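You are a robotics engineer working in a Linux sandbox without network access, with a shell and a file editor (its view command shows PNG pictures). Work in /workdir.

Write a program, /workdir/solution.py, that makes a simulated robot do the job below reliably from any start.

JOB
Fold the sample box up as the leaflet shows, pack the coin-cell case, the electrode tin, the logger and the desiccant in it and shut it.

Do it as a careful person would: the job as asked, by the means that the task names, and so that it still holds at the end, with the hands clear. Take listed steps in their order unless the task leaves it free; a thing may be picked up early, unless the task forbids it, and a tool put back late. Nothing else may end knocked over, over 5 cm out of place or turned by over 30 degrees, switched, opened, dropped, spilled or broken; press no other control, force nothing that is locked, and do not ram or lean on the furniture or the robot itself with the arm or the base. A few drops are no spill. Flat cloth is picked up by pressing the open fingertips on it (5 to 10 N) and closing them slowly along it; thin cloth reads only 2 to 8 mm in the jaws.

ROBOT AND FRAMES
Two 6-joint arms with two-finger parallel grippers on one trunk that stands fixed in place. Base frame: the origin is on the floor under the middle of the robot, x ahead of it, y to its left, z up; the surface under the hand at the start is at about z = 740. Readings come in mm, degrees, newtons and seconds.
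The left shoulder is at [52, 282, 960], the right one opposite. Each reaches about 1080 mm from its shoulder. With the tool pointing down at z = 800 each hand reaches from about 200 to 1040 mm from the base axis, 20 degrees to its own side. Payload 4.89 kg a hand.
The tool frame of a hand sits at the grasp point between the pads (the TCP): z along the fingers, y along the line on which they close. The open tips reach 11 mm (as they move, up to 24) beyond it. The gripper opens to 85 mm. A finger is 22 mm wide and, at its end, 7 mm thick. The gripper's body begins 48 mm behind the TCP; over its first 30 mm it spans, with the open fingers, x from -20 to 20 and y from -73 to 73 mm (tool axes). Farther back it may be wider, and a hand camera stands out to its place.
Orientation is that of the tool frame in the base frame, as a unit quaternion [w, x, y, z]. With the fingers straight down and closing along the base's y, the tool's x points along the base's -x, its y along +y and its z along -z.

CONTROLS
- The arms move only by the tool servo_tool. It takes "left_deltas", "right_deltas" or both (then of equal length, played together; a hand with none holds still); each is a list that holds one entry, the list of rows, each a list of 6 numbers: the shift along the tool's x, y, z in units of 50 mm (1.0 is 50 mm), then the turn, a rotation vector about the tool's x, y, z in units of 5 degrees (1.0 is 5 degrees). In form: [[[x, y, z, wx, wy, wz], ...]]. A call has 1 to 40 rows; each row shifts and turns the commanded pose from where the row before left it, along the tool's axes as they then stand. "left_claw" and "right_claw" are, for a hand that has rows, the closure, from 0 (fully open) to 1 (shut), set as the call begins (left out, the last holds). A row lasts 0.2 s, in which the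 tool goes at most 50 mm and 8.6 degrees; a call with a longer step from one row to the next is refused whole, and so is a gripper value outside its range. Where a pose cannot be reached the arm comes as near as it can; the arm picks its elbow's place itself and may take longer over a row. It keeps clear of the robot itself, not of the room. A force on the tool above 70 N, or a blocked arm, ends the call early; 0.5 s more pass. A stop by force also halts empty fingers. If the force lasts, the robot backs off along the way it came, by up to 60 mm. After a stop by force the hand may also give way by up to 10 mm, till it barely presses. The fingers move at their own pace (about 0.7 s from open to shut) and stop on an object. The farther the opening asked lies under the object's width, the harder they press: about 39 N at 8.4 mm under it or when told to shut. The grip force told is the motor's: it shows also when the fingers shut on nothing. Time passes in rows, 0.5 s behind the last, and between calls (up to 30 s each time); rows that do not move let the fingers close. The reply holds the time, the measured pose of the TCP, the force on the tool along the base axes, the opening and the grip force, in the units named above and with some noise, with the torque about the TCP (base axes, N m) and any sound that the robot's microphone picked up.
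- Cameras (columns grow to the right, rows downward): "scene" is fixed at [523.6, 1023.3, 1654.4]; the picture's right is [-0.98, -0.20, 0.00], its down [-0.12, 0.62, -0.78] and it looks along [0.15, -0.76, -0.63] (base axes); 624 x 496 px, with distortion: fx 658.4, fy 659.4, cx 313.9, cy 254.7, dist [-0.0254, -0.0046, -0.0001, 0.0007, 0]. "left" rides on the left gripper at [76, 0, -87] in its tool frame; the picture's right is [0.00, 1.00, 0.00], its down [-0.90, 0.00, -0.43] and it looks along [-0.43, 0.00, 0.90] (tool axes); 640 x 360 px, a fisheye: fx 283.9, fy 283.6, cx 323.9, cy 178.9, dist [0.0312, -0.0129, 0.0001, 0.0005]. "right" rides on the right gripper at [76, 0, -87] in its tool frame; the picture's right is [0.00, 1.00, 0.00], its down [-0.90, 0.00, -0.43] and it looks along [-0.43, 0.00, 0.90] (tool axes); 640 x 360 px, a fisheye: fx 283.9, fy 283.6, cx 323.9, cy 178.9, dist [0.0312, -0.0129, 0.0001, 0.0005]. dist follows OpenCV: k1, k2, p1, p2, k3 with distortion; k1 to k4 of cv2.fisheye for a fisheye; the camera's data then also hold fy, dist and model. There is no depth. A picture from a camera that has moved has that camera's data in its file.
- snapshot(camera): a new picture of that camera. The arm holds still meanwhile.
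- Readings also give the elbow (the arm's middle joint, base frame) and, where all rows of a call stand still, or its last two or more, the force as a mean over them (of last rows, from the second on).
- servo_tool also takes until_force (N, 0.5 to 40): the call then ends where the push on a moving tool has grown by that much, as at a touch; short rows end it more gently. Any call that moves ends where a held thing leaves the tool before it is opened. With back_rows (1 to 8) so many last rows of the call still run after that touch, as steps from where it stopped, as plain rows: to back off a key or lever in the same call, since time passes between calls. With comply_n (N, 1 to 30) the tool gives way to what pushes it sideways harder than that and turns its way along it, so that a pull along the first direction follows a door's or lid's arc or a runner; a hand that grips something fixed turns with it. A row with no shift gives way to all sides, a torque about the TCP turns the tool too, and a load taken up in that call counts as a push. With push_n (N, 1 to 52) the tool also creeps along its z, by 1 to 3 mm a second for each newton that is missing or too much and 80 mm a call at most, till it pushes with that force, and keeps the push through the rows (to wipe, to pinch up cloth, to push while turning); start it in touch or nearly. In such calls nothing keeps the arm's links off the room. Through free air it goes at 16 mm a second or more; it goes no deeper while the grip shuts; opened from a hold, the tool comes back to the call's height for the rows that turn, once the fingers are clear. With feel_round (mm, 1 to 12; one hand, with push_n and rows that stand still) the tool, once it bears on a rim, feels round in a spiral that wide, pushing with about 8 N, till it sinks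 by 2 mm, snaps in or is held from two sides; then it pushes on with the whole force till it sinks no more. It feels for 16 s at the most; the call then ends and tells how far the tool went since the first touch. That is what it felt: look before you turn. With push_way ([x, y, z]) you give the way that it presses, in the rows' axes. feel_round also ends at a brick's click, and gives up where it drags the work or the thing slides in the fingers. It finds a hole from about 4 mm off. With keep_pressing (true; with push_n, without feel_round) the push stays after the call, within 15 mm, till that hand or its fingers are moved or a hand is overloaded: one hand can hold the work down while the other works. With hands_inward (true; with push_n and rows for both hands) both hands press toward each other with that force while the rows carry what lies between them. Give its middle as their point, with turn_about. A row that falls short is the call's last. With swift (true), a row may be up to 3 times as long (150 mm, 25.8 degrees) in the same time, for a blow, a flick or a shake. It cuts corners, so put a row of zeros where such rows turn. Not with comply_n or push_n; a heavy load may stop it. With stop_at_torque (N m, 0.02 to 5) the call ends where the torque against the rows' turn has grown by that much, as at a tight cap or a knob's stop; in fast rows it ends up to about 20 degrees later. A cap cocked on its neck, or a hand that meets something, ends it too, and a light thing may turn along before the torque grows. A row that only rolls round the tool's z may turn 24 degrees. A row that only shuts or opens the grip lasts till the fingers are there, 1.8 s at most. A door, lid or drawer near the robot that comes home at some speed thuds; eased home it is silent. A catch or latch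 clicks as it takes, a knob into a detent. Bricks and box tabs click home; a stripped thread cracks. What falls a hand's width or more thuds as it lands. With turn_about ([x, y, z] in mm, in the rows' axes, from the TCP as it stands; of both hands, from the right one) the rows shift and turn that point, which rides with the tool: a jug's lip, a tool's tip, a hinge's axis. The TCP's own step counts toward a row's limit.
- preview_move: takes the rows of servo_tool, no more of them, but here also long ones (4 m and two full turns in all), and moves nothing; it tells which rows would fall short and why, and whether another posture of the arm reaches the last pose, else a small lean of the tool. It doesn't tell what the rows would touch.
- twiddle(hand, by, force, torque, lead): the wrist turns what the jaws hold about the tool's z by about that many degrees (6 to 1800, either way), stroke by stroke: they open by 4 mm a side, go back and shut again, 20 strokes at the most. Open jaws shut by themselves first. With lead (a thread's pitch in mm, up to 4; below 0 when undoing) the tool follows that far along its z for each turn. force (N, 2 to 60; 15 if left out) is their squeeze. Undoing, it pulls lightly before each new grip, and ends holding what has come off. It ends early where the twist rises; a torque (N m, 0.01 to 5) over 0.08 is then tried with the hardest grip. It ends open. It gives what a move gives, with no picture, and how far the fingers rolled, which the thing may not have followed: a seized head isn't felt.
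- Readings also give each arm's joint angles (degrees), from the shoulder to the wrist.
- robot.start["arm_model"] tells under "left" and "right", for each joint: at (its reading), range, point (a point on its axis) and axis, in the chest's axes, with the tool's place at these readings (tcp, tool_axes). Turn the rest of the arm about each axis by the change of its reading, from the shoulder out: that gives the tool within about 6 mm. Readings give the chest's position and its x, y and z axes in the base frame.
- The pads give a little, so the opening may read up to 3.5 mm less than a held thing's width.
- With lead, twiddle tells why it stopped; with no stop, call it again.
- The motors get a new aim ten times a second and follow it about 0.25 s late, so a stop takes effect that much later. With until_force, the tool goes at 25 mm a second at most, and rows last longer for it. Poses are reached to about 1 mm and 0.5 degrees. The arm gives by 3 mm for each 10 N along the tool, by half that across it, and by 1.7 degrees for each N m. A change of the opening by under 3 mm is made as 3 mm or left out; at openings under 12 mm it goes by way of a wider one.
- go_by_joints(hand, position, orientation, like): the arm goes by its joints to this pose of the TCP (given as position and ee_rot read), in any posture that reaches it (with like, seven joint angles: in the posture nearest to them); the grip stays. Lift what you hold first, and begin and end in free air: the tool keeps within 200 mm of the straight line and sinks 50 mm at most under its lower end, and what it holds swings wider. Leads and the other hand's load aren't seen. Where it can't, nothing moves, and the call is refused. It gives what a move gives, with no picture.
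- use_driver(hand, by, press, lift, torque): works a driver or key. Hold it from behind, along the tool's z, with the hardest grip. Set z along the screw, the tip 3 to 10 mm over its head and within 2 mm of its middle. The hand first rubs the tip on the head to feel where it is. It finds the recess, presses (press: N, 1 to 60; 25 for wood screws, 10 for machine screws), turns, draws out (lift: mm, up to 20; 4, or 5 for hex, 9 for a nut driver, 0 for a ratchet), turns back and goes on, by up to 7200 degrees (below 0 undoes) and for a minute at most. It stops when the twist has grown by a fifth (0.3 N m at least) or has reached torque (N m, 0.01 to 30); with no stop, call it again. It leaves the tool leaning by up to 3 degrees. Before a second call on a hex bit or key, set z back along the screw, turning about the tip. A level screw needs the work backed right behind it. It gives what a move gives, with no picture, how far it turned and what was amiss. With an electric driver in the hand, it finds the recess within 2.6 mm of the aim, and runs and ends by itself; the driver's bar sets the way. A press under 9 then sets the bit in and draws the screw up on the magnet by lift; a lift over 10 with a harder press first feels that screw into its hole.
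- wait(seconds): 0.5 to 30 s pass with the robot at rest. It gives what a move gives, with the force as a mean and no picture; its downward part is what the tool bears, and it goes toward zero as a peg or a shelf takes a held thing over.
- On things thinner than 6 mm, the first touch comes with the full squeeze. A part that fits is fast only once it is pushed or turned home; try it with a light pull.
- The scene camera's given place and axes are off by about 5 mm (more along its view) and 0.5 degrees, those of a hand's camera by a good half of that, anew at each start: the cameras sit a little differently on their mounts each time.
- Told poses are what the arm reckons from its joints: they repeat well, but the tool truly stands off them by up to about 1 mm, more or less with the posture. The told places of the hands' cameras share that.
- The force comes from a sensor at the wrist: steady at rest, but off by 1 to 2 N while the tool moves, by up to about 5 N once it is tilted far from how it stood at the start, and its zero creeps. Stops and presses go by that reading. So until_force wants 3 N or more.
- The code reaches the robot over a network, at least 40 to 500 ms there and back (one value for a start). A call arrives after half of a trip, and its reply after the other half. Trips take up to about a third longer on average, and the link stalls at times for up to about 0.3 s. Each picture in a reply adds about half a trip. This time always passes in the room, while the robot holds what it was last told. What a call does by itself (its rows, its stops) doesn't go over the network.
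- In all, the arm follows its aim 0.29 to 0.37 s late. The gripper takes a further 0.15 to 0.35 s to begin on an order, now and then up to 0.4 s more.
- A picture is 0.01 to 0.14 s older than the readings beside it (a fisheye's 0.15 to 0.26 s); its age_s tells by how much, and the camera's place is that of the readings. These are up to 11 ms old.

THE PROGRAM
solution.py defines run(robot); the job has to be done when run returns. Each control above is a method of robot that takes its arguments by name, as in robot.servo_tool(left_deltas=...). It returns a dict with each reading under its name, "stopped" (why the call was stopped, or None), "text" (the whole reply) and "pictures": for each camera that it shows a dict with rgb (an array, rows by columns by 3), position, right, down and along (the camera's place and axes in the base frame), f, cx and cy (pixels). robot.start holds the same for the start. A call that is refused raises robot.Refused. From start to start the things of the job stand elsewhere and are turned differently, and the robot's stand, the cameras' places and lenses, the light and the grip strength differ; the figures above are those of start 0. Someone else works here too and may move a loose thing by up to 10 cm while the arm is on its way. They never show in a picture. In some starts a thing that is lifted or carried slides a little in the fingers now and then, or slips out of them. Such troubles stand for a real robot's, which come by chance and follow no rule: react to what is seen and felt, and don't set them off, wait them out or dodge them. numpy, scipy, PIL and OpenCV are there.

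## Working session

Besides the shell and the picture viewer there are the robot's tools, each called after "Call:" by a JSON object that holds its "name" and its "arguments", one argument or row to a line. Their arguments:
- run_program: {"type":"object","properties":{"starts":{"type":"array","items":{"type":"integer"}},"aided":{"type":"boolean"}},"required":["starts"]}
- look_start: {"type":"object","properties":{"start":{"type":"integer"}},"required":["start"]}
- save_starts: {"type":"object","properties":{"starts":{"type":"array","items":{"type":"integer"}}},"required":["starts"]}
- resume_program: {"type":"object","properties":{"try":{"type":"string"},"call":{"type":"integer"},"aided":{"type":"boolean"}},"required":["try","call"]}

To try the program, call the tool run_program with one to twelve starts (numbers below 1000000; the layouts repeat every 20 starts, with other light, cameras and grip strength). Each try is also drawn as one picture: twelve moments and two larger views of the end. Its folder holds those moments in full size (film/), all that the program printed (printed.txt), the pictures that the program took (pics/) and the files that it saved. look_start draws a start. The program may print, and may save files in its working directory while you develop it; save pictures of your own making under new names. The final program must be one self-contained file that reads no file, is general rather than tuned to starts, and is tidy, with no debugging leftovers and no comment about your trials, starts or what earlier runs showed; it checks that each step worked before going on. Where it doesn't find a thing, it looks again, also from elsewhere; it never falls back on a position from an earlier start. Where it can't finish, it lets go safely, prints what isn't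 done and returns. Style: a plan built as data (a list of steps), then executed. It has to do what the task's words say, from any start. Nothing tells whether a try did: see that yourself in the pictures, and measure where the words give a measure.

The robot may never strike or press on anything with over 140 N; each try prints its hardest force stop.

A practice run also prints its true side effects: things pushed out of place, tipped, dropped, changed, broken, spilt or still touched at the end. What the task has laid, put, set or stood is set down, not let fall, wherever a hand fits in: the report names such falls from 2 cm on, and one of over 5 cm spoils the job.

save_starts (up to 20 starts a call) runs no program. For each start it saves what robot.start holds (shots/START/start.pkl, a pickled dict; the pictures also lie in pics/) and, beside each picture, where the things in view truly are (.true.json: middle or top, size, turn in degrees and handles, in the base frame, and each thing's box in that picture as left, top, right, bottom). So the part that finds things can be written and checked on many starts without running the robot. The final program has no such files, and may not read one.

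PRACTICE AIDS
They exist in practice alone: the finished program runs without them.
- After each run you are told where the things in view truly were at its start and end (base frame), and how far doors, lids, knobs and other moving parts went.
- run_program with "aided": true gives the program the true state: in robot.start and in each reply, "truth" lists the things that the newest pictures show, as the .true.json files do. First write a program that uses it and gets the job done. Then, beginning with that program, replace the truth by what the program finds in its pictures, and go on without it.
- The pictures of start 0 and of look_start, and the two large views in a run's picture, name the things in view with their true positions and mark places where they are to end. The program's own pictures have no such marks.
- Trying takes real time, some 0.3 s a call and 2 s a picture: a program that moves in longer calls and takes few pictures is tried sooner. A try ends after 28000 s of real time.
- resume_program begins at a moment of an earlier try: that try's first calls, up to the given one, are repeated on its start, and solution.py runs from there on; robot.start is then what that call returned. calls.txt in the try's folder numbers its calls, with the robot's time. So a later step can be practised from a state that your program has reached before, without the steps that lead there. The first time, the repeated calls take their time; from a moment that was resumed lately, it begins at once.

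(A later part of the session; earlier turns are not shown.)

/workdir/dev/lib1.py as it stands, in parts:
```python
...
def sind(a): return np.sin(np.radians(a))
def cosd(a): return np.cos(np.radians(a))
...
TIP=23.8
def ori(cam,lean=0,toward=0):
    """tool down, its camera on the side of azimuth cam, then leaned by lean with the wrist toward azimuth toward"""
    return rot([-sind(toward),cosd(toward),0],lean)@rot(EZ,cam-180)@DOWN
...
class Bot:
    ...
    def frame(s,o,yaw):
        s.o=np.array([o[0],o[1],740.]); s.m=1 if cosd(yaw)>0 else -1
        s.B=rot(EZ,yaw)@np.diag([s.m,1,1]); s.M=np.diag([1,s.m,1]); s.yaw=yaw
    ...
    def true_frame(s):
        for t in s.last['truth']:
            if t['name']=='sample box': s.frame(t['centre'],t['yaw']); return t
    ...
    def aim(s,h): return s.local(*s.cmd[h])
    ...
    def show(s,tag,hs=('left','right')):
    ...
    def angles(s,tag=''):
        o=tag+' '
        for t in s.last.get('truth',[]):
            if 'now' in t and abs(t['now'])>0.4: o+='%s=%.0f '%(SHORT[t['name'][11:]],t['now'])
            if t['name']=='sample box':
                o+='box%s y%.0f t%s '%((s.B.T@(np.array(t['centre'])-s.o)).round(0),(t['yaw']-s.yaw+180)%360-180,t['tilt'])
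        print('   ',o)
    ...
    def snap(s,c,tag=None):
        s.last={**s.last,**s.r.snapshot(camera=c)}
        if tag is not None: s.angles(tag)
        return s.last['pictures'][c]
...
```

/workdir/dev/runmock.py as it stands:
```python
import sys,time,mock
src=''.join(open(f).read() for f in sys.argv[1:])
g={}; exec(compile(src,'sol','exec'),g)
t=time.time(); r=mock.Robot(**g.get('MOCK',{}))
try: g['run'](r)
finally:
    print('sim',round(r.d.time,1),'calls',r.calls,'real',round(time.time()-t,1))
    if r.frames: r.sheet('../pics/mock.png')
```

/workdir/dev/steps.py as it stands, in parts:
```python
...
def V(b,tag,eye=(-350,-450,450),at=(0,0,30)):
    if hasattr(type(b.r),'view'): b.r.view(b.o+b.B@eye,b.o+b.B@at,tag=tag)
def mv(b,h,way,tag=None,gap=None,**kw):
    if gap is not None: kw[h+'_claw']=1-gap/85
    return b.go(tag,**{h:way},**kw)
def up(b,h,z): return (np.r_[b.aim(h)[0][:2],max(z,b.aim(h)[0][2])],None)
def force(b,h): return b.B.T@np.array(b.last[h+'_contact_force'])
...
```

```bash
cd /workdir/dev; cat > steps3.py <<'E'
def tipback(g): return TIP-np.interp(g,[0,15,30,42,55,70,85],[23.8,23.8,23.2,22,20,16.3,11])
def on_lid(th,s,x,Q,g=50):
    """pose at which the inner finger bears on the lid s from its hinge and the outer finger's edge is at x"""
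    along=np.array([0,-cosd(th),sind(th)]); n=np.array([0,-sind(th),-cosd(th)])
    y=Q[:,1]*np.sign(Q[0,1]); z=-Q[:,2]*tipback(g)
    c1=max((z+y*(g/2+k)+Q[:,0]*e for k in (0,7) for e in (-11,11)),key=lambda p:p@n)
    c2=max((z-y*g/2+Q[:,0]*e for e in (-11,11)),key=lambda p:p[0])
    p=np.array([0,89,52.7])+along*s-n*1.4-c1; p[0]=x-c2[0]
    return p,Q
def close(b,shoe=-77.5):
    E=((-500,-300,300),(0,20,80))
    Q=ori(-90,25,-90); y=shoe-10
    mv(b,F,[up(b,F,150),((0,y,150),Q),((0,y,90),Q),((0,y,64),Q),((0,y,42),Q,5)],'hold',gap=64); b.pinned[F]=(b.aim(F)[0]+np.r_[force(b,F)[:2]/2.7,0],Q); V(b,'hold',*E)
    Q=ori(120,15,180); r=220.6
    t0=on_lid(90,142,-114,Q)[0]
    P=lambda u,z:(t0+(0,u,z-194.7),Q)
    mv(b,B,[up(b,B,260),P(225,260),P(225,85)]+[P(r*cosd(a),r*sind(a)-26) for a in (30,38,46,55,65,75,85)],'up',gap=50); b.angles(); V(b,'up',*E)
    mv(b,B,[on_lid(a,s,-114,Q) for a,s in ((90,142),(80,135),(70,125),(62,116),(56,110))],'56'); b.angles(); V(b,'56',*E)
    Q2=ori(134,15,180)
    mv(b,B,[on_lid(56,110,-100,ori(124,15,180))+(6,),on_lid(56,110,-88,ori(130,15,180))+(6,),on_lid(56,110,-76,Q2)+(6,)],'wing in',turn=4); b.angles(); V(b,'in',*E)
    for aa in (((50,106),(45,103)),((40,102),(35,102),(30,102))):
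        mv(b,B,[on_lid(a,s,-76,Q2) for a,s in aa],'lid %d'%aa[-1][0]); b.angles(); V(b,'lid',*E)
    Q=ori(90)
    mv(b,B,[on_lid(30,102,-90,Q2)+(6,),on_lid(30,110,-90,Q)],'let go',turn=6); b.angles(); V(b,'lid',*E)
    mv(b,B,[on_lid(30,115,-25,Q)+(20,)],'mid'); b.angles()
    for aa in ((25,21),(18,),(15,),(12,),(9,)):
        mv(b,B,[on_lid(a,115,-25,Q) for a in aa],'lid %d'%aa[-1]); b.angles(); V(b,'lid',*E)
    t=b.aim(F)[0]; mv(b,F,[((0,t[1],58),None,8),((0,t[1]-40,75),None),((0,-180,150),None)],gap=70); b.angles()
    mv(b,B,[on_lid(a,115,-25,Q) for a in (6,3,0,-2,-4)]+[on_lid(-4,115,-25,Q)]*15,'home'); b.angles(); V(b,'home',*E)
    mv(b,B,[up(b,B,62)+(5,)],gap=56); b.angles()
    mv(b,B,[up(b,B,200)]); b.angles(); V(b,'end',*E)
E
cat > t13.py <<'E'
MOCK=dict(pre={'right side':(90,158),'left side':(90,158),'right front ear':(89,154),'left front ear':(89,154),'right back ear':(86,154),'left back ear':(86,154),'front wall':(90,90),'wall top':(90,90),'inner wall':(90,90),'back wall':(38,88),'right lid wing':(95,164),'left lid wing':(52,100),'lid flap':(80,145)})
def run(robot):
    b=Bot(robot); b.frame([535.34,-11.9],-0.487); b.snap('right'); b.true_frame(); b.angles(); b.show('start')
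    close(b)
E
python3 runmock.py lib1.py steps.py steps2.py steps3.py t13.py | sed 's/RS=90 LS=90//; s/RFE=90 LFE=90 FW=90 WT=90 IW=90//'
```

```text
     box[0. 0. 1.] y0 t0  RBE=86 LBE=86  BW=35 LID=-1 FL=80 RW=95 LW=52 
start |l [ 63.  262.4 236.2] F[0. 0. 0.] |r [  66.8 -237.6  236.2] F[0. 0. 0.]  
hold |r [ -0.  -87.4  45.9] e[-0.   0.1  3.9] a0.0 F[-0.   0.2 10.4]  
up |l [-97.5 107.  183.9] F[0.2 0.8 0.2]  
     box[-1.  5.  2.] y2 t1  RBE=89 LBE=89  BW=80 LID=7 FL=80 RW=95 LW=52 
56 |l [-97.6  26.1 135.2] F[-0.   1.2  1.2]  
     box[-2.  6.  1.] y3 t0  RBE=90 LBE=90  BW=90 LID=34 FL=80 RW=95 LW=52 
wing in |l [-67.   19.7 135.4] e[-1.8  0.5  0.3] a0.0 F[-4.8  1.4  0.8]  
     box[3. 7. 6.] y0 t3  RBE=90 LBE=90  BW=90 LID=35 FL=80 RW=95 LW=90 
lid 45 |l [-67.    8.4 117.5] e[-1.8  0.7  0.5] a0.0 F[-4.9  1.9  1.3]  
     box[3. 7. 4.] y0 t2  RBE=90 LBE=90  BW=91 LID=46 FL=80 RW=95 LW=89 
lid 30 |l [-67.1  -7.1  95.9] e[-1.8  1.   0.6] a0.0 F[-4.9  2.7  1.5]  
     box[3. 7. 4.] y0 t2  RBE=90 LBE=90  BW=91 LID=61 FL=80 RW=95 LW=89 
let go |l [-65.3   6.1 106.5] F[-0.9  1.8  1.6]  
     box[3. 7. 2.] y0 t0 RS=90 LS=89 RBE=90 LBE=90  BW=90 LID=61 FL=80 RW=95 LW=87 
mid |l [  0.1   1.4 109. ] F[0.4 0.9 1.7]  
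     box[3. 7. 1.] y0 t0 RS=90 LS=89 RBE=90 LBE=90  BW=90 LID=61 FL=80 RW=95 LW=87 
lid 21 |l [ 0.1 -6.4 92.6] F[0.4 1.2 1.2]  
     box[3. 7. 1.] y0 t0 RS=90 LS=89 RBE=90 LBE=90  BW=91 LID=69 FL=80 RW=95 LW=87 
lid 18 |l [ 0.2 -8.3 87.3] F[0.4 1.7 2.1]  
     box[3. 7. 1.] y0 t0 RS=90 LS=89 RBE=90 LBE=90  BW=91 LID=72 FL=81 RW=95 LW=87 
lid 15 |l [  0.1 -10.   82. ] F[0.3 2.1 3.4]  
     box[3. 7. 1.] y0 t0 RS=90 LS=89 RBE=90 LBE=90  BW=90 LID=75 FL=88 RW=95 LW=87 
lid 12 |l [  0.1 -10.2  81.1] e[0.1 2.  6.1] a0.0 F[ 0.3  5.5 16.6]  
     box[3. 7. 1.] y0 t0 RS=90 LS=89 RBE=90 LBE=90  BW=90 LID=75 FL=88 RW=95 LW=87 
lid 9 |l [  0.1 -10.2  80.6] e[ 0.1  3.1 11.6] a0.0 F[ 0.4  8.  30. ]  
     box[3. 7. 1.] y0 t0 RS=90 LS=89 RBE=90 LBE=90  BW=90 LID=75 FL=88 RW=95 LW=87 
     box[3. 7. 1.] y0 t0 RS=90 LS=89 RBE=90 LBE=90 RFE=90 LFE=90 FW=89 WT=90 IW=90 BW=90 LID=75 FL=89 RW=95 LW=87 
home |l [ -0.1 -10.2  80.7] F[-0.7 -0.3  2.4] stopped: FORCE l:pad>lid:37
     box[1. 6. 1.] y0 t0 RS=90 LS=89 RBE=90 LBE=90 RFE=90 LFE=91 FW=90 WT=90 IW=90 BW=90 LID=76 FL=80 RW=95 LW=87 
     box[1. 6. 1.] y0 t0 RS=90 LS=89 RBE=90 LBE=90 RFE=90 LFE=91 FW=90 WT=90 IW=90 BW=90 LID=76 FL=80 RW=95 LW=87 
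     box[ 1. -2.  1.] y0 t0  RBE=87 LBE=87  BW=51 LID=42 FL=80 RW=95 LW=52 
sim 33.5 calls 19 real 6.3
```

View /workdir/pics/mock.png

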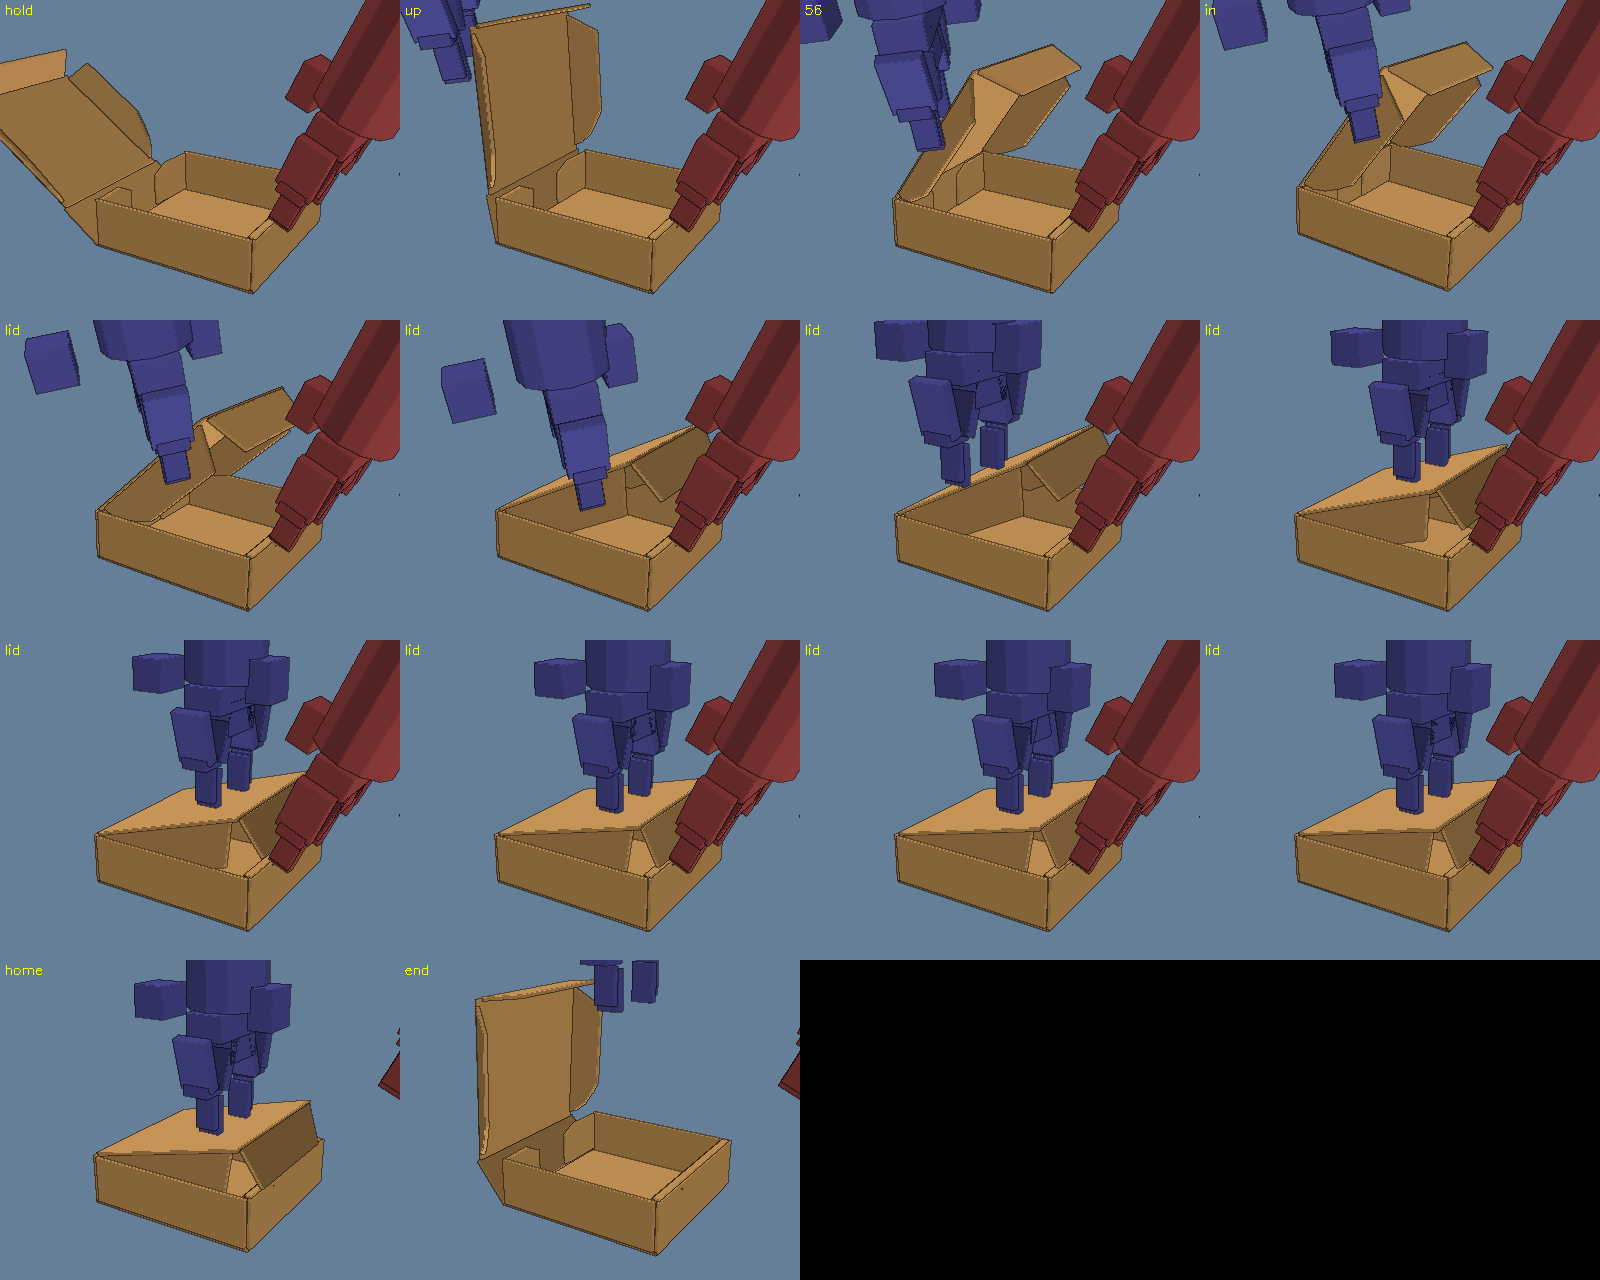

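```bash
cd /workdir; ls; ls dev; cat dev/lib1.py
```

```text
dev
pics
runs
shots
solution.py
start0
L.py
cam.py
geo.py
lib0.py
lib1.py
mock.py
poses.py
pr.sh
runmock.py
steps.py
steps2.py
steps3.py
t1.py
t10.py
t11.py
t12.py
t13.py
t2.py
t3.py
t4.py
t5.py
t6.py
t7.py
t8.py
t9.py
trueposes.json
v1.py
import numpy as np, cv2, pickle, json
from scipy.spatial.transform import Rotation as Rot

def unit(v):
    v=np.asarray(v,float); return v/np.linalg.norm(v)
def quat_mat(q):
    return Rot.from_quat([q[1],q[2],q[3],q[0]]).as_matrix()
def mat_quat(R):
    q=Rot.from_matrix(R).as_quat(); return [float(q[3]),float(q[0]),float(q[1]),float(q[2])]
def rot(axis,deg):
    return Rot.from_rotvec(unit(axis)*np.radians(deg)).as_matrix()
def sind(a): return np.sin(np.radians(a))
def cosd(a): return np.cos(np.radians(a))
DOWN=np.array([[-1.,0,0],[0,1,0],[0,0,-1]])
CAMP=np.array([76.,0,-87]); CAMZ=unit([-0.43,0,0.9028])
EX,EY,EZ=np.eye(3)
TIP=23.8
def ori(cam,lean=0,toward=0):
    """tool down, its camera on the side of azimuth cam, then leaned by lean with the wrist toward azimuth toward"""
    return rot([-sind(toward),cosd(toward),0],lean)@rot(EZ,cam-180)@DOWN
SHORT={'right side':'RS','left side':'LS','right front ear':'RFE','left front ear':'LFE','right back ear':'RBE','left back ear':'LBE','front wall':'FW','wall top':'WT','inner wall':'IW','back wall':'BW','lid':'LID','lid flap':'FL','right lid wing':'RW','left lid wing':'LW'}
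class Bot:
    def __init__(s,robot):
        s.r=robot; s.last=robot.start
        s.frame([0,0],0); s.cmd={}; s.pinned={}
        for h in ('left','right'): s.sync(h)
    def sync(s,h):
        p,R=s.meas(h); F=R.T@np.array(s.last[h+'_contact_force'])
        if np.linalg.norm(F)>3: p=p-R@(F*np.array([.38,.38,.38]))
        s.cmd[h]=(p,R)
    def frame(s,o,yaw):
        s.o=np.array([o[0],o[1],740.]); s.m=1 if cosd(yaw)>0 else -1
        s.B=rot(EZ,yaw)@np.diag([s.m,1,1]); s.M=np.diag([1,s.m,1]); s.yaw=yaw
    def shift(s,d):
        d=np.array(d,float); s.o=s.o+s.B@d; s.pinned={h:(w[0]-d,w[1]) for h,w in s.pinned.items()}
    def true_frame(s):
        for t in s.last['truth']:
            if t['name']=='sample box': s.frame(t['centre'],t['yaw']); return t
    def meas(s,h):
        return np.array(s.last[h+'_position'],float), quat_mat(s.last[h+'_ee_rot'])
    def world(s,tip,Q):
        R=s.B@Q@s.M; return s.o+s.B@np.asarray(tip,float)-R[:,2]*TIP,R
    def local(s,p,R):
        return s.B.T@(p+R[:,2]*TIP-s.o), s.B.T@R@s.M
    def tip(s,h): return s.local(*s.meas(h))[0]
    def aim(s,h): return s.local(*s.cmd[h])
    def path(s,h,way,step,turn):
        t,Q=s.aim(h); out=[]
        for w in way:
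            u=np.array(w[0],float); P=w[1] if w[1] is not None else Q
            st=w[2] if len(w)>2 else step
            rv=Rot.from_matrix(Q.T@P).as_rotvec()
            n=max(1,int(np.ceil(max(np.linalg.norm(u-t)/st,np.degrees(np.linalg.norm(rv))/turn)-1e-6)))
            for i in range(1,n+1): out.append((t+(u-t)*i/n,Q@Rot.from_rotvec(rv*i/n).as_matrix()))
            t,Q=u,P
        return out
    def go(s,tag='',step=45,turn=8.5,left=None,right=None,carrying=False,**kw):
        paths={h:s.path(h,w,step,turn) for h,w in (('left',left),('right',right)) if w}
        for h in paths: s.pinned.pop(h,None)
        for h,w in s.pinned.items():
            if np.linalg.norm(w[0]-s.aim(h)[0])>0.1: paths[h]=[w]
        while any(paths.values()):
            n=min(40,max(len(p) for p in paths.values())); a={}
            for h in paths:
                rows=[]; p,R=s.cmd[h]
                for w in paths[h][:n]:
                    q,Q=s.world(*w)
                    rows.append([float(x) for x in np.r_[R.T@(q-p)/50,np.degrees(Rot.from_matrix(R.T@Q).as_rotvec())/5]]); p,R=q,Q
                a[h+'_deltas']=[rows+[[0.]*6]*(n-len(rows))]; s.cmd[h]=(p,R)
            s.last=s.r.servo_tool(**a,**kw); st=s.last['stopped']
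            if st:
                for h in s.cmd: s.sync(h)
                for h,w in s.pinned.items(): paths.setdefault(h,[w])
                if carrying or 'left the tool' not in st: break
                s.show('(let go)')
                n=int(st.split('row ')[1].split()[0])-1
                paths={h:s.path(h,p[n:] or p[-1:],48,8.55) for h,p in paths.items()}
            else: paths={h:p[n:] for h,p in paths.items() if p[n:]}
        if tag is not None: s.show(tag,[h for h,w in (('left',left),('right',right)) if w])
        return s.last
    def show(s,tag,hs=('left','right')):
        o=tag
        for h in hs:
            e=s.tip(h)-s.aim(h)[0]; a=np.degrees(np.linalg.norm(Rot.from_matrix(s.meas(h)[1].T@s.cmd[h][1]).as_rotvec()))
            o+=' |%s %s'%(h[0],s.tip(h).round(1))+(' e%s a%.1f'%(e.round(1),a) if np.linalg.norm(e)>1.5 or a>1.5 else '')+' F%s'%(s.B.T@np.array(s.last[h+'_contact_force'])).round(1)
        st=s.last['stopped']
        if st and 'as much as was asked' in st: st='touch'
        extra=[l for l in s.last['text'].split('\n') if not l.startswith(('time','left_','right_','chest','left joints','right joints','stopped'))]
        print(o,st or '',*extra)
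    def angles(s,tag=''):
        o=tag+' '
        for t in s.last.get('truth',[]):
            if 'now' in t and abs(t['now'])>0.4: o+='%s=%.0f '%(SHORT[t['name'][11:]],t['now'])
            if t['name']=='sample box':
                o+='box%s y%.0f t%s '%((s.B.T@(np.array(t['centre'])-s.o)).round(0),(t['yaw']-s.yaw+180)%360-180,t['tilt'])
        print('   ',o)
    def need(s,**lim):
        d={SHORT[t['name'][11:]]:t['now'] for t in s.last['truth'] if 'now' in t}
        for k,v in lim.items(): assert d.get(k,999)>v,(k,d.get(k))
    def snap(s,c,tag=None):
        s.last={**s.last,**s.r.snapshot(camera=c)}
        if tag is not None: s.angles(tag)
        return s.last['pictures'][c]
np.set_printoptions(suppress=True)
```

```bash
cd /workdir/dev; cat steps.py; cat steps2.py; cat steps3.py; cat poses.py; cat t9.py; cat t13.py
```

```text
F,B='right','left'
def V(b,tag,eye=(-350,-450,450),at=(0,0,30)):
    if hasattr(type(b.r),'view'): b.r.view(b.o+b.B@eye,b.o+b.B@at,tag=tag)
def mv(b,h,way,tag=None,gap=None,**kw):
    if gap is not None: kw[h+'_claw']=1-gap/85
    return b.go(tag,**{h:way},**kw)
def up(b,h,z): return (np.r_[b.aim(h)[0][:2],max(z,b.aim(h)[0][2])],None)
def force(b,h): return b.B.T@np.array(b.last[h+'_contact_force'])
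def hold(b,h,x,y,Q,via=(),gap=55,high=70,brace=(0,0)):
    mv(b,h,list(via)+[((x,y,high),Q),((x,y,10),None,30),((x,y,-14),None,8)],'press',gap=gap)
    t,Q=b.aim(h); b.pinned[h]=(t+np.r_[(force(b,h)[:2]+brace)/2.7,0],Q)
def lift(b,h,hinge,out,r,Q,bite=8,high=70,via=()):
    hinge=np.array([*hinge,0.]); out=np.array([*out,0.]); along=np.cross(EZ,out)
    def pose(u,z,s=0,yaw=0,roll=0):
        R=rot(EZ,yaw)@rot(out,roll)
        return (hinge+out*u+EZ*z+along*22*s-R@(along*22*s-11*out),R@Q)
    q=r-bite
    mv(b,h,list(via)+[pose(r+8,high,1,5),pose(r+8,6,1,5),pose(r+6,-3,1,5)+(5,),pose(q,-3,1,5)+(5,)],'bite',gap=30)
    for k in range(3):
        if force(b,h)@out>4: break
        mv(b,h,[pose(q-4*k-4,-3,1,5)],'more')
    d=(b.tip(h)-pose(r,0,1,5)[0])@out; print('   edge',d.round(1)); b.shift(d*out)
    way=[pose(q,-3,1,5),pose(q,7,1,5,8),pose(q,0,-1,-3,8)]
    way+=[pose((q+k)*cosd(a),r*sind(a)-7,-1,-3*f,8*f) for a,k,f in ((16,0,1),(26,1,.5),(36,3,0),(48,5,0))]
    return pose,way
def side(b,s):
    if s>0: hold(b,F,-18*s,-35,ori(-90,25,-90),via=[up(b,F,70)],gap=52,brace=(8*s,0))
    else: hold(b,F,-18*s,-35,ori(-90,25,-90),via=[up(b,F,10)+(12,),up(b,F,25)],high=25,gap=56,brace=(8*s,0))
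    pose,way=lift(b,B,(84*s,5),(s,0),51,ori(180),high=90)
    Q=ori(180)
    P=lambda a,r=42:((s*(84+r*cosd(a)+1.4*sind(a)+11),30,1.4+r*sind(a)-1.4*cosd(a)),Q)
    mv(b,B,way+[(pose(12,32)[0]+EY*10,Q,12),P(115,38)+(12,)])
    mv(b,B,[P(130),P(140),P(147),P(155)],'over',gap=0); b.angles()
    t=b.tip(B); a=np.degrees(np.arctan2(t[2]-1.4,abs(t[0])-95))+2.3; print(a)
    mv(b,B,[P(155+np.clip(1.1*(154-a),-4,8))]*22,'over'); b.angles(); V(b,'side over')
    mv(b,B,[P(125),((115*s,30,50),Q),((120*s,30,90),Q)],gap=12); b.angles()
def ear(b,h,s,e,xf=68,dwell=14):
    Q=ori(180); P=lambda x,y,z=17:((x*s,y*e,z),Q)
    mv(b,h,[P(136,106,75),P(136,106,17)+(30,),P(122,124),P(98,128),P(72,124),P(52,106),P(46,80),P(48,62),P(xf-11,60)+(6,)]+[P(xf-11,60)]*dwell,'ear',gap=0); b.angles(); V(b,'ear')
    mv(b,h,[P(44,66),P(42,100),P(45,115,45),P(60,115,75)],gap=10); b.angles()
def nudge(b,h,s):
    Q=ori(180); P=lambda x,z:((x*s,-55,z),Q)
    mv(b,h,[P(118,80),P(118,36),P(95,36)+(8,),P(95,36),P(95,36),P(112,36)+(8,),P(112,80)],gap=14); b.angles('nudged')
def front(b):
    E=(-500,-200,250)
    pose,way=lift(b,F,(0,-89),(0,-1),106,ori(-90),bite=5)
    way+=[pose(50,85)+(20,),pose(25,90)+(15,),pose(2,92)+(12,)]+[pose(-43*sind(a),54+43*cosd(a)) for a in (15,30,45,60,72,80)]
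    mv(b,F,way); b.last=b.r.wait(seconds=2); b.show('crease',[F]); b.angles(); V(b,'crease',E)
    mv(b,F,[pose(-20,95),pose(20,115),pose(75,100)]); b.angles()
def roll(b):
    E=(-500,-200,250)
    def at(u,z,lean,g):
        c=np.array([0,cosd(lean),sind(lean)]); Q=ori(180,lean,-90)
        return np.array([0,-89+u,z])+c*g/2+Q[:,2]*(g/44)**2*2,Q
    g=44
    mv(b,F,[at(-85,45,50,g),at(-65,32,50,g)],gap=g); V(b,'pre',E)
    mv(b,F,[at(-10,42,50,g)+(15,)],'up'); b.angles(); V(b,'up',E)
    mv(b,F,[at(-10,35,42,g)+(5,)],'68'); b.angles(); V(b,'68',E)
    mv(b,F,[at(-8,29,34,g)+(5,)],'90'); b.angles(); V(b,'90',E)
    mv(b,F,[at(-5,24,26,g)+(5,),at(-2,16,15,g)+(5,)],'130'); b.angles(); V(b,'130',E)
    mv(b,F,[at(-2,14,8,22)]*2,'22',gap=22); b.angles(); V(b,'down',E)
    Q=ori(180)
    mv(b,F,[((0,-82,15),Q)]*3+[((0,-83,18),Q),((0,-85,22),Q),((0,-86,23),Q),((0,-86,23),Q)],'shut',gap=0); b.angles(); V(b,'shut',E); print(b.last[F+'_finger_gap'])
    y=b.tip(F)[1]
    mv(b,F,[((0,y,3),Q,5)],'push'); b.angles(); print(b.last[F+'_finger_gap'])
    mv(b,F,[((0,y,17),Q)]*3+[((0,y,70),Q)],gap=30); b.angles(); V(b,'done',E)
    mv(b,F,[((0,y,70),Q)]*2+[((0,y,56),Q),((0,y,43),Q,5)],'ridge',gap=0); b.angles()
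    mv(b,F,[((0,y,100),Q)],gap=20); b.angles()
def overfold(b,h,hinge,out,r,Q,way,target,dwell,slide=0):
    hinge=np.array([*hinge,0.]); out=np.array([*out,0.])
    P=lambda a,k=r-9:(hinge+EY*slide+out*(k*cosd(a)+1.4*sind(a)+11)+EZ*(1.4+k*sind(a)-1.4*cosd(a)),Q)
    mv(b,h,way+[P(115,r-13)+(12,)],'115'); b.angles()
    mv(b,h,[P(130),P(142),P(153),P(163),P(target)],'over',gap=0); b.angles()
    mv(b,h,[P(target)]*dwell,'over'); b.angles(); V(b,'over',at=hinge)
    mv(b,h,[P(150),P(125),(hinge+EY*slide+out*31+EZ*(r-1),Q),(hinge+EY*slide+out*36+EZ*90,Q)],gap=12); b.angles()
def wing(b,s):
    if s>0: hold(b,F,-12*s,212,ori(-90,21,-90),via=[up(b,F,100),((0,150,110),ori(-90,21,-90))],gap=46,brace=(8*s,0))
    else: hold(b,F,-12*s,212,ori(-90,21,-90),via=[up(b,F,10)+(12,),up(b,F,25)],high=25,gap=50,brace=(8*s,0))
    Q=ori(180)
    pose,way=lift(b,B,(79.6*s,255),(s,0),42,Q,high=90)
    overfold(b,B,(79.6*s,255),(s,0),42,Q,way+[(pose(10,26)[0]+EY*8,Q,12)],168,18,13)
def flap(b):
    Q=ori(90)
    pose,way=lift(b,B,(0,308.2),(0,1),43,Q,high=90)
    overfold(b,B,(0,308.2),(0,1),43,Q,way+[(pose(10,26)[0],Q,12)],180,28)
def backwall(b,held=False):
    if not held: hold(b,F,0,-20,ori(-90,20,-90),via=[up(b,F,10)+(12,),up(b,F,100)],high=100,gap=60)
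    Q=ori(90)
    pose,way=lift(b,B,(0,89),(0,1),220.6,Q,bite=4,high=90)
    E=((-600,150,300),(0,120,80))
    way=way[:3]+[pose(216.6*cosd(5),220.6*sind(5)-7,-1,-3,8)]+[ramp(a,l,k,r) for a,l,k,r in ((7,8,7,217),(9,16,8,217.5),(11,24,9,218),(13,32,12,218),(16,40,18,218),(22,40,28,218),(30,40,34,218))]
    mv(b,B,way[:4],'5'); b.angles(); mv(b,B,way[4:],'30',turn=4.01,step=14); b.angles(); V(b,'30',*E)
    way=[ramp(a,l,34) for a,l in ((40,36),(50,28),(60,20),(70,12),(80,4),(88,0),(94,0))]
    mv(b,B,way[:2],'50',turn=4.01); b.angles(); mv(b,B,way[2:]+way[-1:]*5,'up',turn=4.01); b.angles(); V(b,'up',*E)
    mv(b,B,[ramp(a,0,30) for a in (85,70,55,45)]+[((0,320,130),None),((0,320,260),None)],'away'); b.angles(); V(b,'away',*E)
def ramp(a,lean,k,r=220.6):
    Q=ori(90,lean,90)
    return np.array([0,89+r*cosd(a),1.4+r*sind(a)])+Q[:,0]*11+Q[:,2]*k,Q
def close(b):
    E=((-600,-100,300),(0,50,80))
    Q=ori(-90,25,-90)
    mv(b,F,[up(b,F,150),((0,-95,150),Q),((0,-95,90),Q),((0,-95,62),Q),((0,-95,47),Q,5)],'hold',gap=50); b.pinned[F]=b.aim(F); V(b,'hold',*E)
    Q=ori(90); r=220.6
    P=lambda u,z:((0,89+u+11,z),Q)
    mv(b,B,[up(b,B,260),P(225,260),P(225,100)]+[P(r*cosd(a),r*sind(a)-22) for a in (35,45,55,65,75,85,90)],'up',gap=30); b.angles(); V(b,'up',*E)
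    L=lambda a,k=140:P(-k*sind(a)+1.4*cosd(a),52.7+k*cosd(a)+1.4*sind(a))
    for aa in ((10,20,30,40,50),(58,65),(70,74),(78,),(82,),(86,),(90,),(92,)):
        mv(b,B,[L(a,np.interp(a,[0,60,75,90],[146,135,120,120])) for a in aa],'lid %d'%aa[-1]); b.angles(); V(b,'lid',*E)
    mv(b,B,[up(b,B,150)]); mv(b,F,[up(b,F,150)]); b.angles(); V(b,'end',*E)

SLOT={'coin-cell case':(-29,30,51),'electrode tin':(40.5,30,53),'logger':(-30,-30,34),'desiccant':(38,-30,36)}
def pack(b,name,x,y,yaw):
    h='right' if y<0 else 'left'; sx,sy,w=SLOT[name]
    p=b.B.T@(np.array([x,y,740])-b.o); a=(yaw-b.yaw-90)%180+90 if 'tin' not in name else 180
    Q=ori(a); high=260 if p[1]>60 else 110
    mv(b,h,[up(b,h,high),((p[0],p[1],high),Q),((p[0],p[1],40),Q),((p[0],p[1],4),Q,15)],'at',gap=w+20)
    mv(b,h,[b.aim(h)]*4,'grip',gap=w-9); print(b.last[h+'_finger_gap'],b.last[h+'_grip_force'])
    Q=ori(180)
    mv(b,h,[up(b,h,100),((p[0],min(p[1],30),100),None),((sx,sy,100),Q),((sx,sy,25),Q,25),((sx,sy,6.5),Q,7)],'set',carrying=True)
    mv(b,h,[b.aim(h)]*3+[up(b,h,40)+(15,),up(b,h,130)],'free',gap=w+4); b.angles(); V(b,name)
    if not hasattr(type(b.r),'view'): b.snap(h)
    print([(t['name'],(b.B.T@(np.array(t['centre'])-b.o)).round(0)) for t in b.last['truth'] if t['name'] in SLOT])
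def tipback(g): return TIP-np.interp(g,[0,15,30,42,55,70,85],[23.8,23.8,23.2,22,20,16.3,11])
def on_lid(th,s,x,Q,g=50):
    """pose at which the inner finger bears on the lid s from its hinge and the outer finger's edge is at x"""
    along=np.array([0,-cosd(th),sind(th)]); n=np.array([0,-sind(th),-cosd(th)])
    y=Q[:,1]*np.sign(Q[0,1]); z=-Q[:,2]*tipback(g)
    c1=max((z+y*(g/2+k)+Q[:,0]*e for k in (0,7) for e in (-11,11)),key=lambda p:p@n)
    c2=max((z-y*g/2+Q[:,0]*e for e in (-11,11)),key=lambda p:p[0])
    p=np.array([0,89,52.7])+along*s-n*1.4-c1; p[0]=x-c2[0]
    return p,Q
def close(b,shoe=-77.5):
    E=((-500,-300,300),(0,20,80))
    Q=ori(-90,25,-90); y=shoe-10
    mv(b,F,[up(b,F,150),((0,y,150),Q),((0,y,90),Q),((0,y,64),Q),((0,y,42),Q,5)],'hold',gap=64); b.pinned[F]=(b.aim(F)[0]+np.r_[force(b,F)[:2]/2.7,0],Q); V(b,'hold',*E)
    Q=ori(120,15,180); r=220.6
    t0=on_lid(90,142,-114,Q)[0]
    P=lambda u,z:(t0+(0,u,z-194.7),Q)
    mv(b,B,[up(b,B,260),P(225,260),P(225,85)]+[P(r*cosd(a),r*sind(a)-26) for a in (30,38,46,55,65,75,85)],'up',gap=50); b.angles(); V(b,'up',*E)
    mv(b,B,[on_lid(a,s,-114,Q) for a,s in ((90,142),(80,135),(70,125),(62,116),(56,110))],'56'); b.angles(); V(b,'56',*E)
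    Q2=ori(134,15,180)
    mv(b,B,[on_lid(56,110,-100,ori(124,15,180))+(6,),on_lid(56,110,-88,ori(130,15,180))+(6,),on_lid(56,110,-76,Q2)+(6,)],'wing in',turn=4); b.angles(); V(b,'in',*E)
    for aa in (((50,106),(45,103)),((40,102),(35,102),(30,102))):
        mv(b,B,[on_lid(a,s,-76,Q2) for a,s in aa],'lid %d'%aa[-1][0]); b.angles(); V(b,'lid',*E)
    Q=ori(90)
    mv(b,B,[on_lid(30,102,-90,Q2)+(6,),on_lid(30,110,-90,Q)],'let go',turn=6); b.angles(); V(b,'lid',*E)
    mv(b,B,[on_lid(30,115,-25,Q)+(20,)],'mid'); b.angles()
    for aa in ((25,21),(18,),(15,),(12,),(9,)):
        mv(b,B,[on_lid(a,115,-25,Q) for a in aa],'lid %d'%aa[-1]); b.angles(); V(b,'lid',*E)
    t=b.aim(F)[0]; mv(b,F,[((0,t[1],58),None,8),((0,t[1]-40,75),None),((0,-180,150),None)],gap=70); b.angles()
    mv(b,B,[on_lid(a,115,-25,Q) for a in (6,3,0,-2,-4)]+[on_lid(-4,115,-25,Q)]*15,'home'); b.angles(); V(b,'home',*E)
    mv(b,B,[up(b,B,62)+(5,)],gap=56); b.angles()
    mv(b,B,[up(b,B,200)]); b.angles(); V(b,'end',*E)
POSES=[[657.64, 31.27, 172.127], [483.17, -145.49, -9.868], [684.73, 108.27, -25.282], [604.04, 27.02, 179.153], [640.64, -40.92, 8.689], [754.76, -60.26, -26.986], [785.66, -38.92, 179.003], [549.6, 126.75, 159.868], [560.21, -33.83, -29.058], [711.0, -141.91, 2.352], [584.93, 15.71, 44.865], [655.02, 29.09, 29.502], [535.34, -11.9, -0.487], [643.74, 5.64, 22.061], [644.94, 81.11, 8.06], [594.93, 39.72, -27.152], [623.14, 7.6, 25.272], [553.12, 49.2, 30.243], [697.9, -115.08, 17.595], [800.06, 36.1, -11.992]]
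def begin(robot):
    b=Bot(robot)
    t=[t for t in b.last['truth'] if t['name']=='sample box'][0]
    p=min(POSES,key=lambda p:np.hypot(p[0]-t['centre'][0],p[1]-t['centre'][1])); b.frame(p[:2],p[2]); return b
IT={'coin-cell case':(697,-307,79),'electrode tin':(610,-288,47),'logger':(853,273,90),'desiccant':(751,183,65)}
MOCK=dict(items=IT)
def run(robot):
    b=begin(robot)
    b.snap('right')
    side(b,1); b.need(RS=70); side(b,-1); b.need(LS=70)
    ear(b,B,-1,1,69,14); ear(b,B,1,1,69,14)
    mv(b,F,[up(b,F,80),((0,-200,100),ori(180))],gap=62)
    b.snap('right','back ears'); b.need(LBE=60,RBE=60)
    hold(b,B,0,25,ori(90,20,90),gap=70)
    ear(b,F,-1,-1); nudge(b,F,-1); ear(b,F,1,-1); nudge(b,F,1); b.need(LFE=60,RFE=60)
    front(b); b.need(FW=30); roll(b)
    mv(b,B,[up(b,B,10)+(12,),up(b,B,120),((120,330,150),ori(180))],gap=75)
    mv(b,F,[((40,0,220),ori(180))]); b.snap('right','tray'); b.true_frame(); b.snap('left')
    wing(b,1); b.need(RW=70); wing(b,-1); b.need(LW=70); flap(b); b.need(FL=70)
    backwall(b); b.need(BW=25)
    mv(b,F,[up(b,F,10)+(12,),up(b,F,120),((40,0,220),ori(180))],gap=70); b.snap('right','open box'); b.true_frame()
    for n in ('coin-cell case','electrode tin'): pack(b,n,*IT[n])
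    mv(b,F,[((0,-250,200),None)])
    for n in ('logger','desiccant'): pack(b,n,*IT[n])
    b.true_frame(); mv(b,B,[up(b,B,260),((0,200,260),ori(90))])
    close(b); b.snap('left','end')
MOCK=dict(pre={'right side':(90,158),'left side':(90,158),'right front ear':(89,154),'left front ear':(89,154),'right back ear':(86,154),'left back ear':(86,154),'front wall':(90,90),'wall top':(90,90),'inner wall':(90,90),'back wall':(38,88),'right lid wing':(95,164),'left lid wing':(52,100),'lid flap':(80,145)})
def run(robot):
    b=Bot(robot); b.frame([535.34,-11.9],-0.487); b.snap('right'); b.true_frame(); b.angles(); b.show('start')
    close(b)
```

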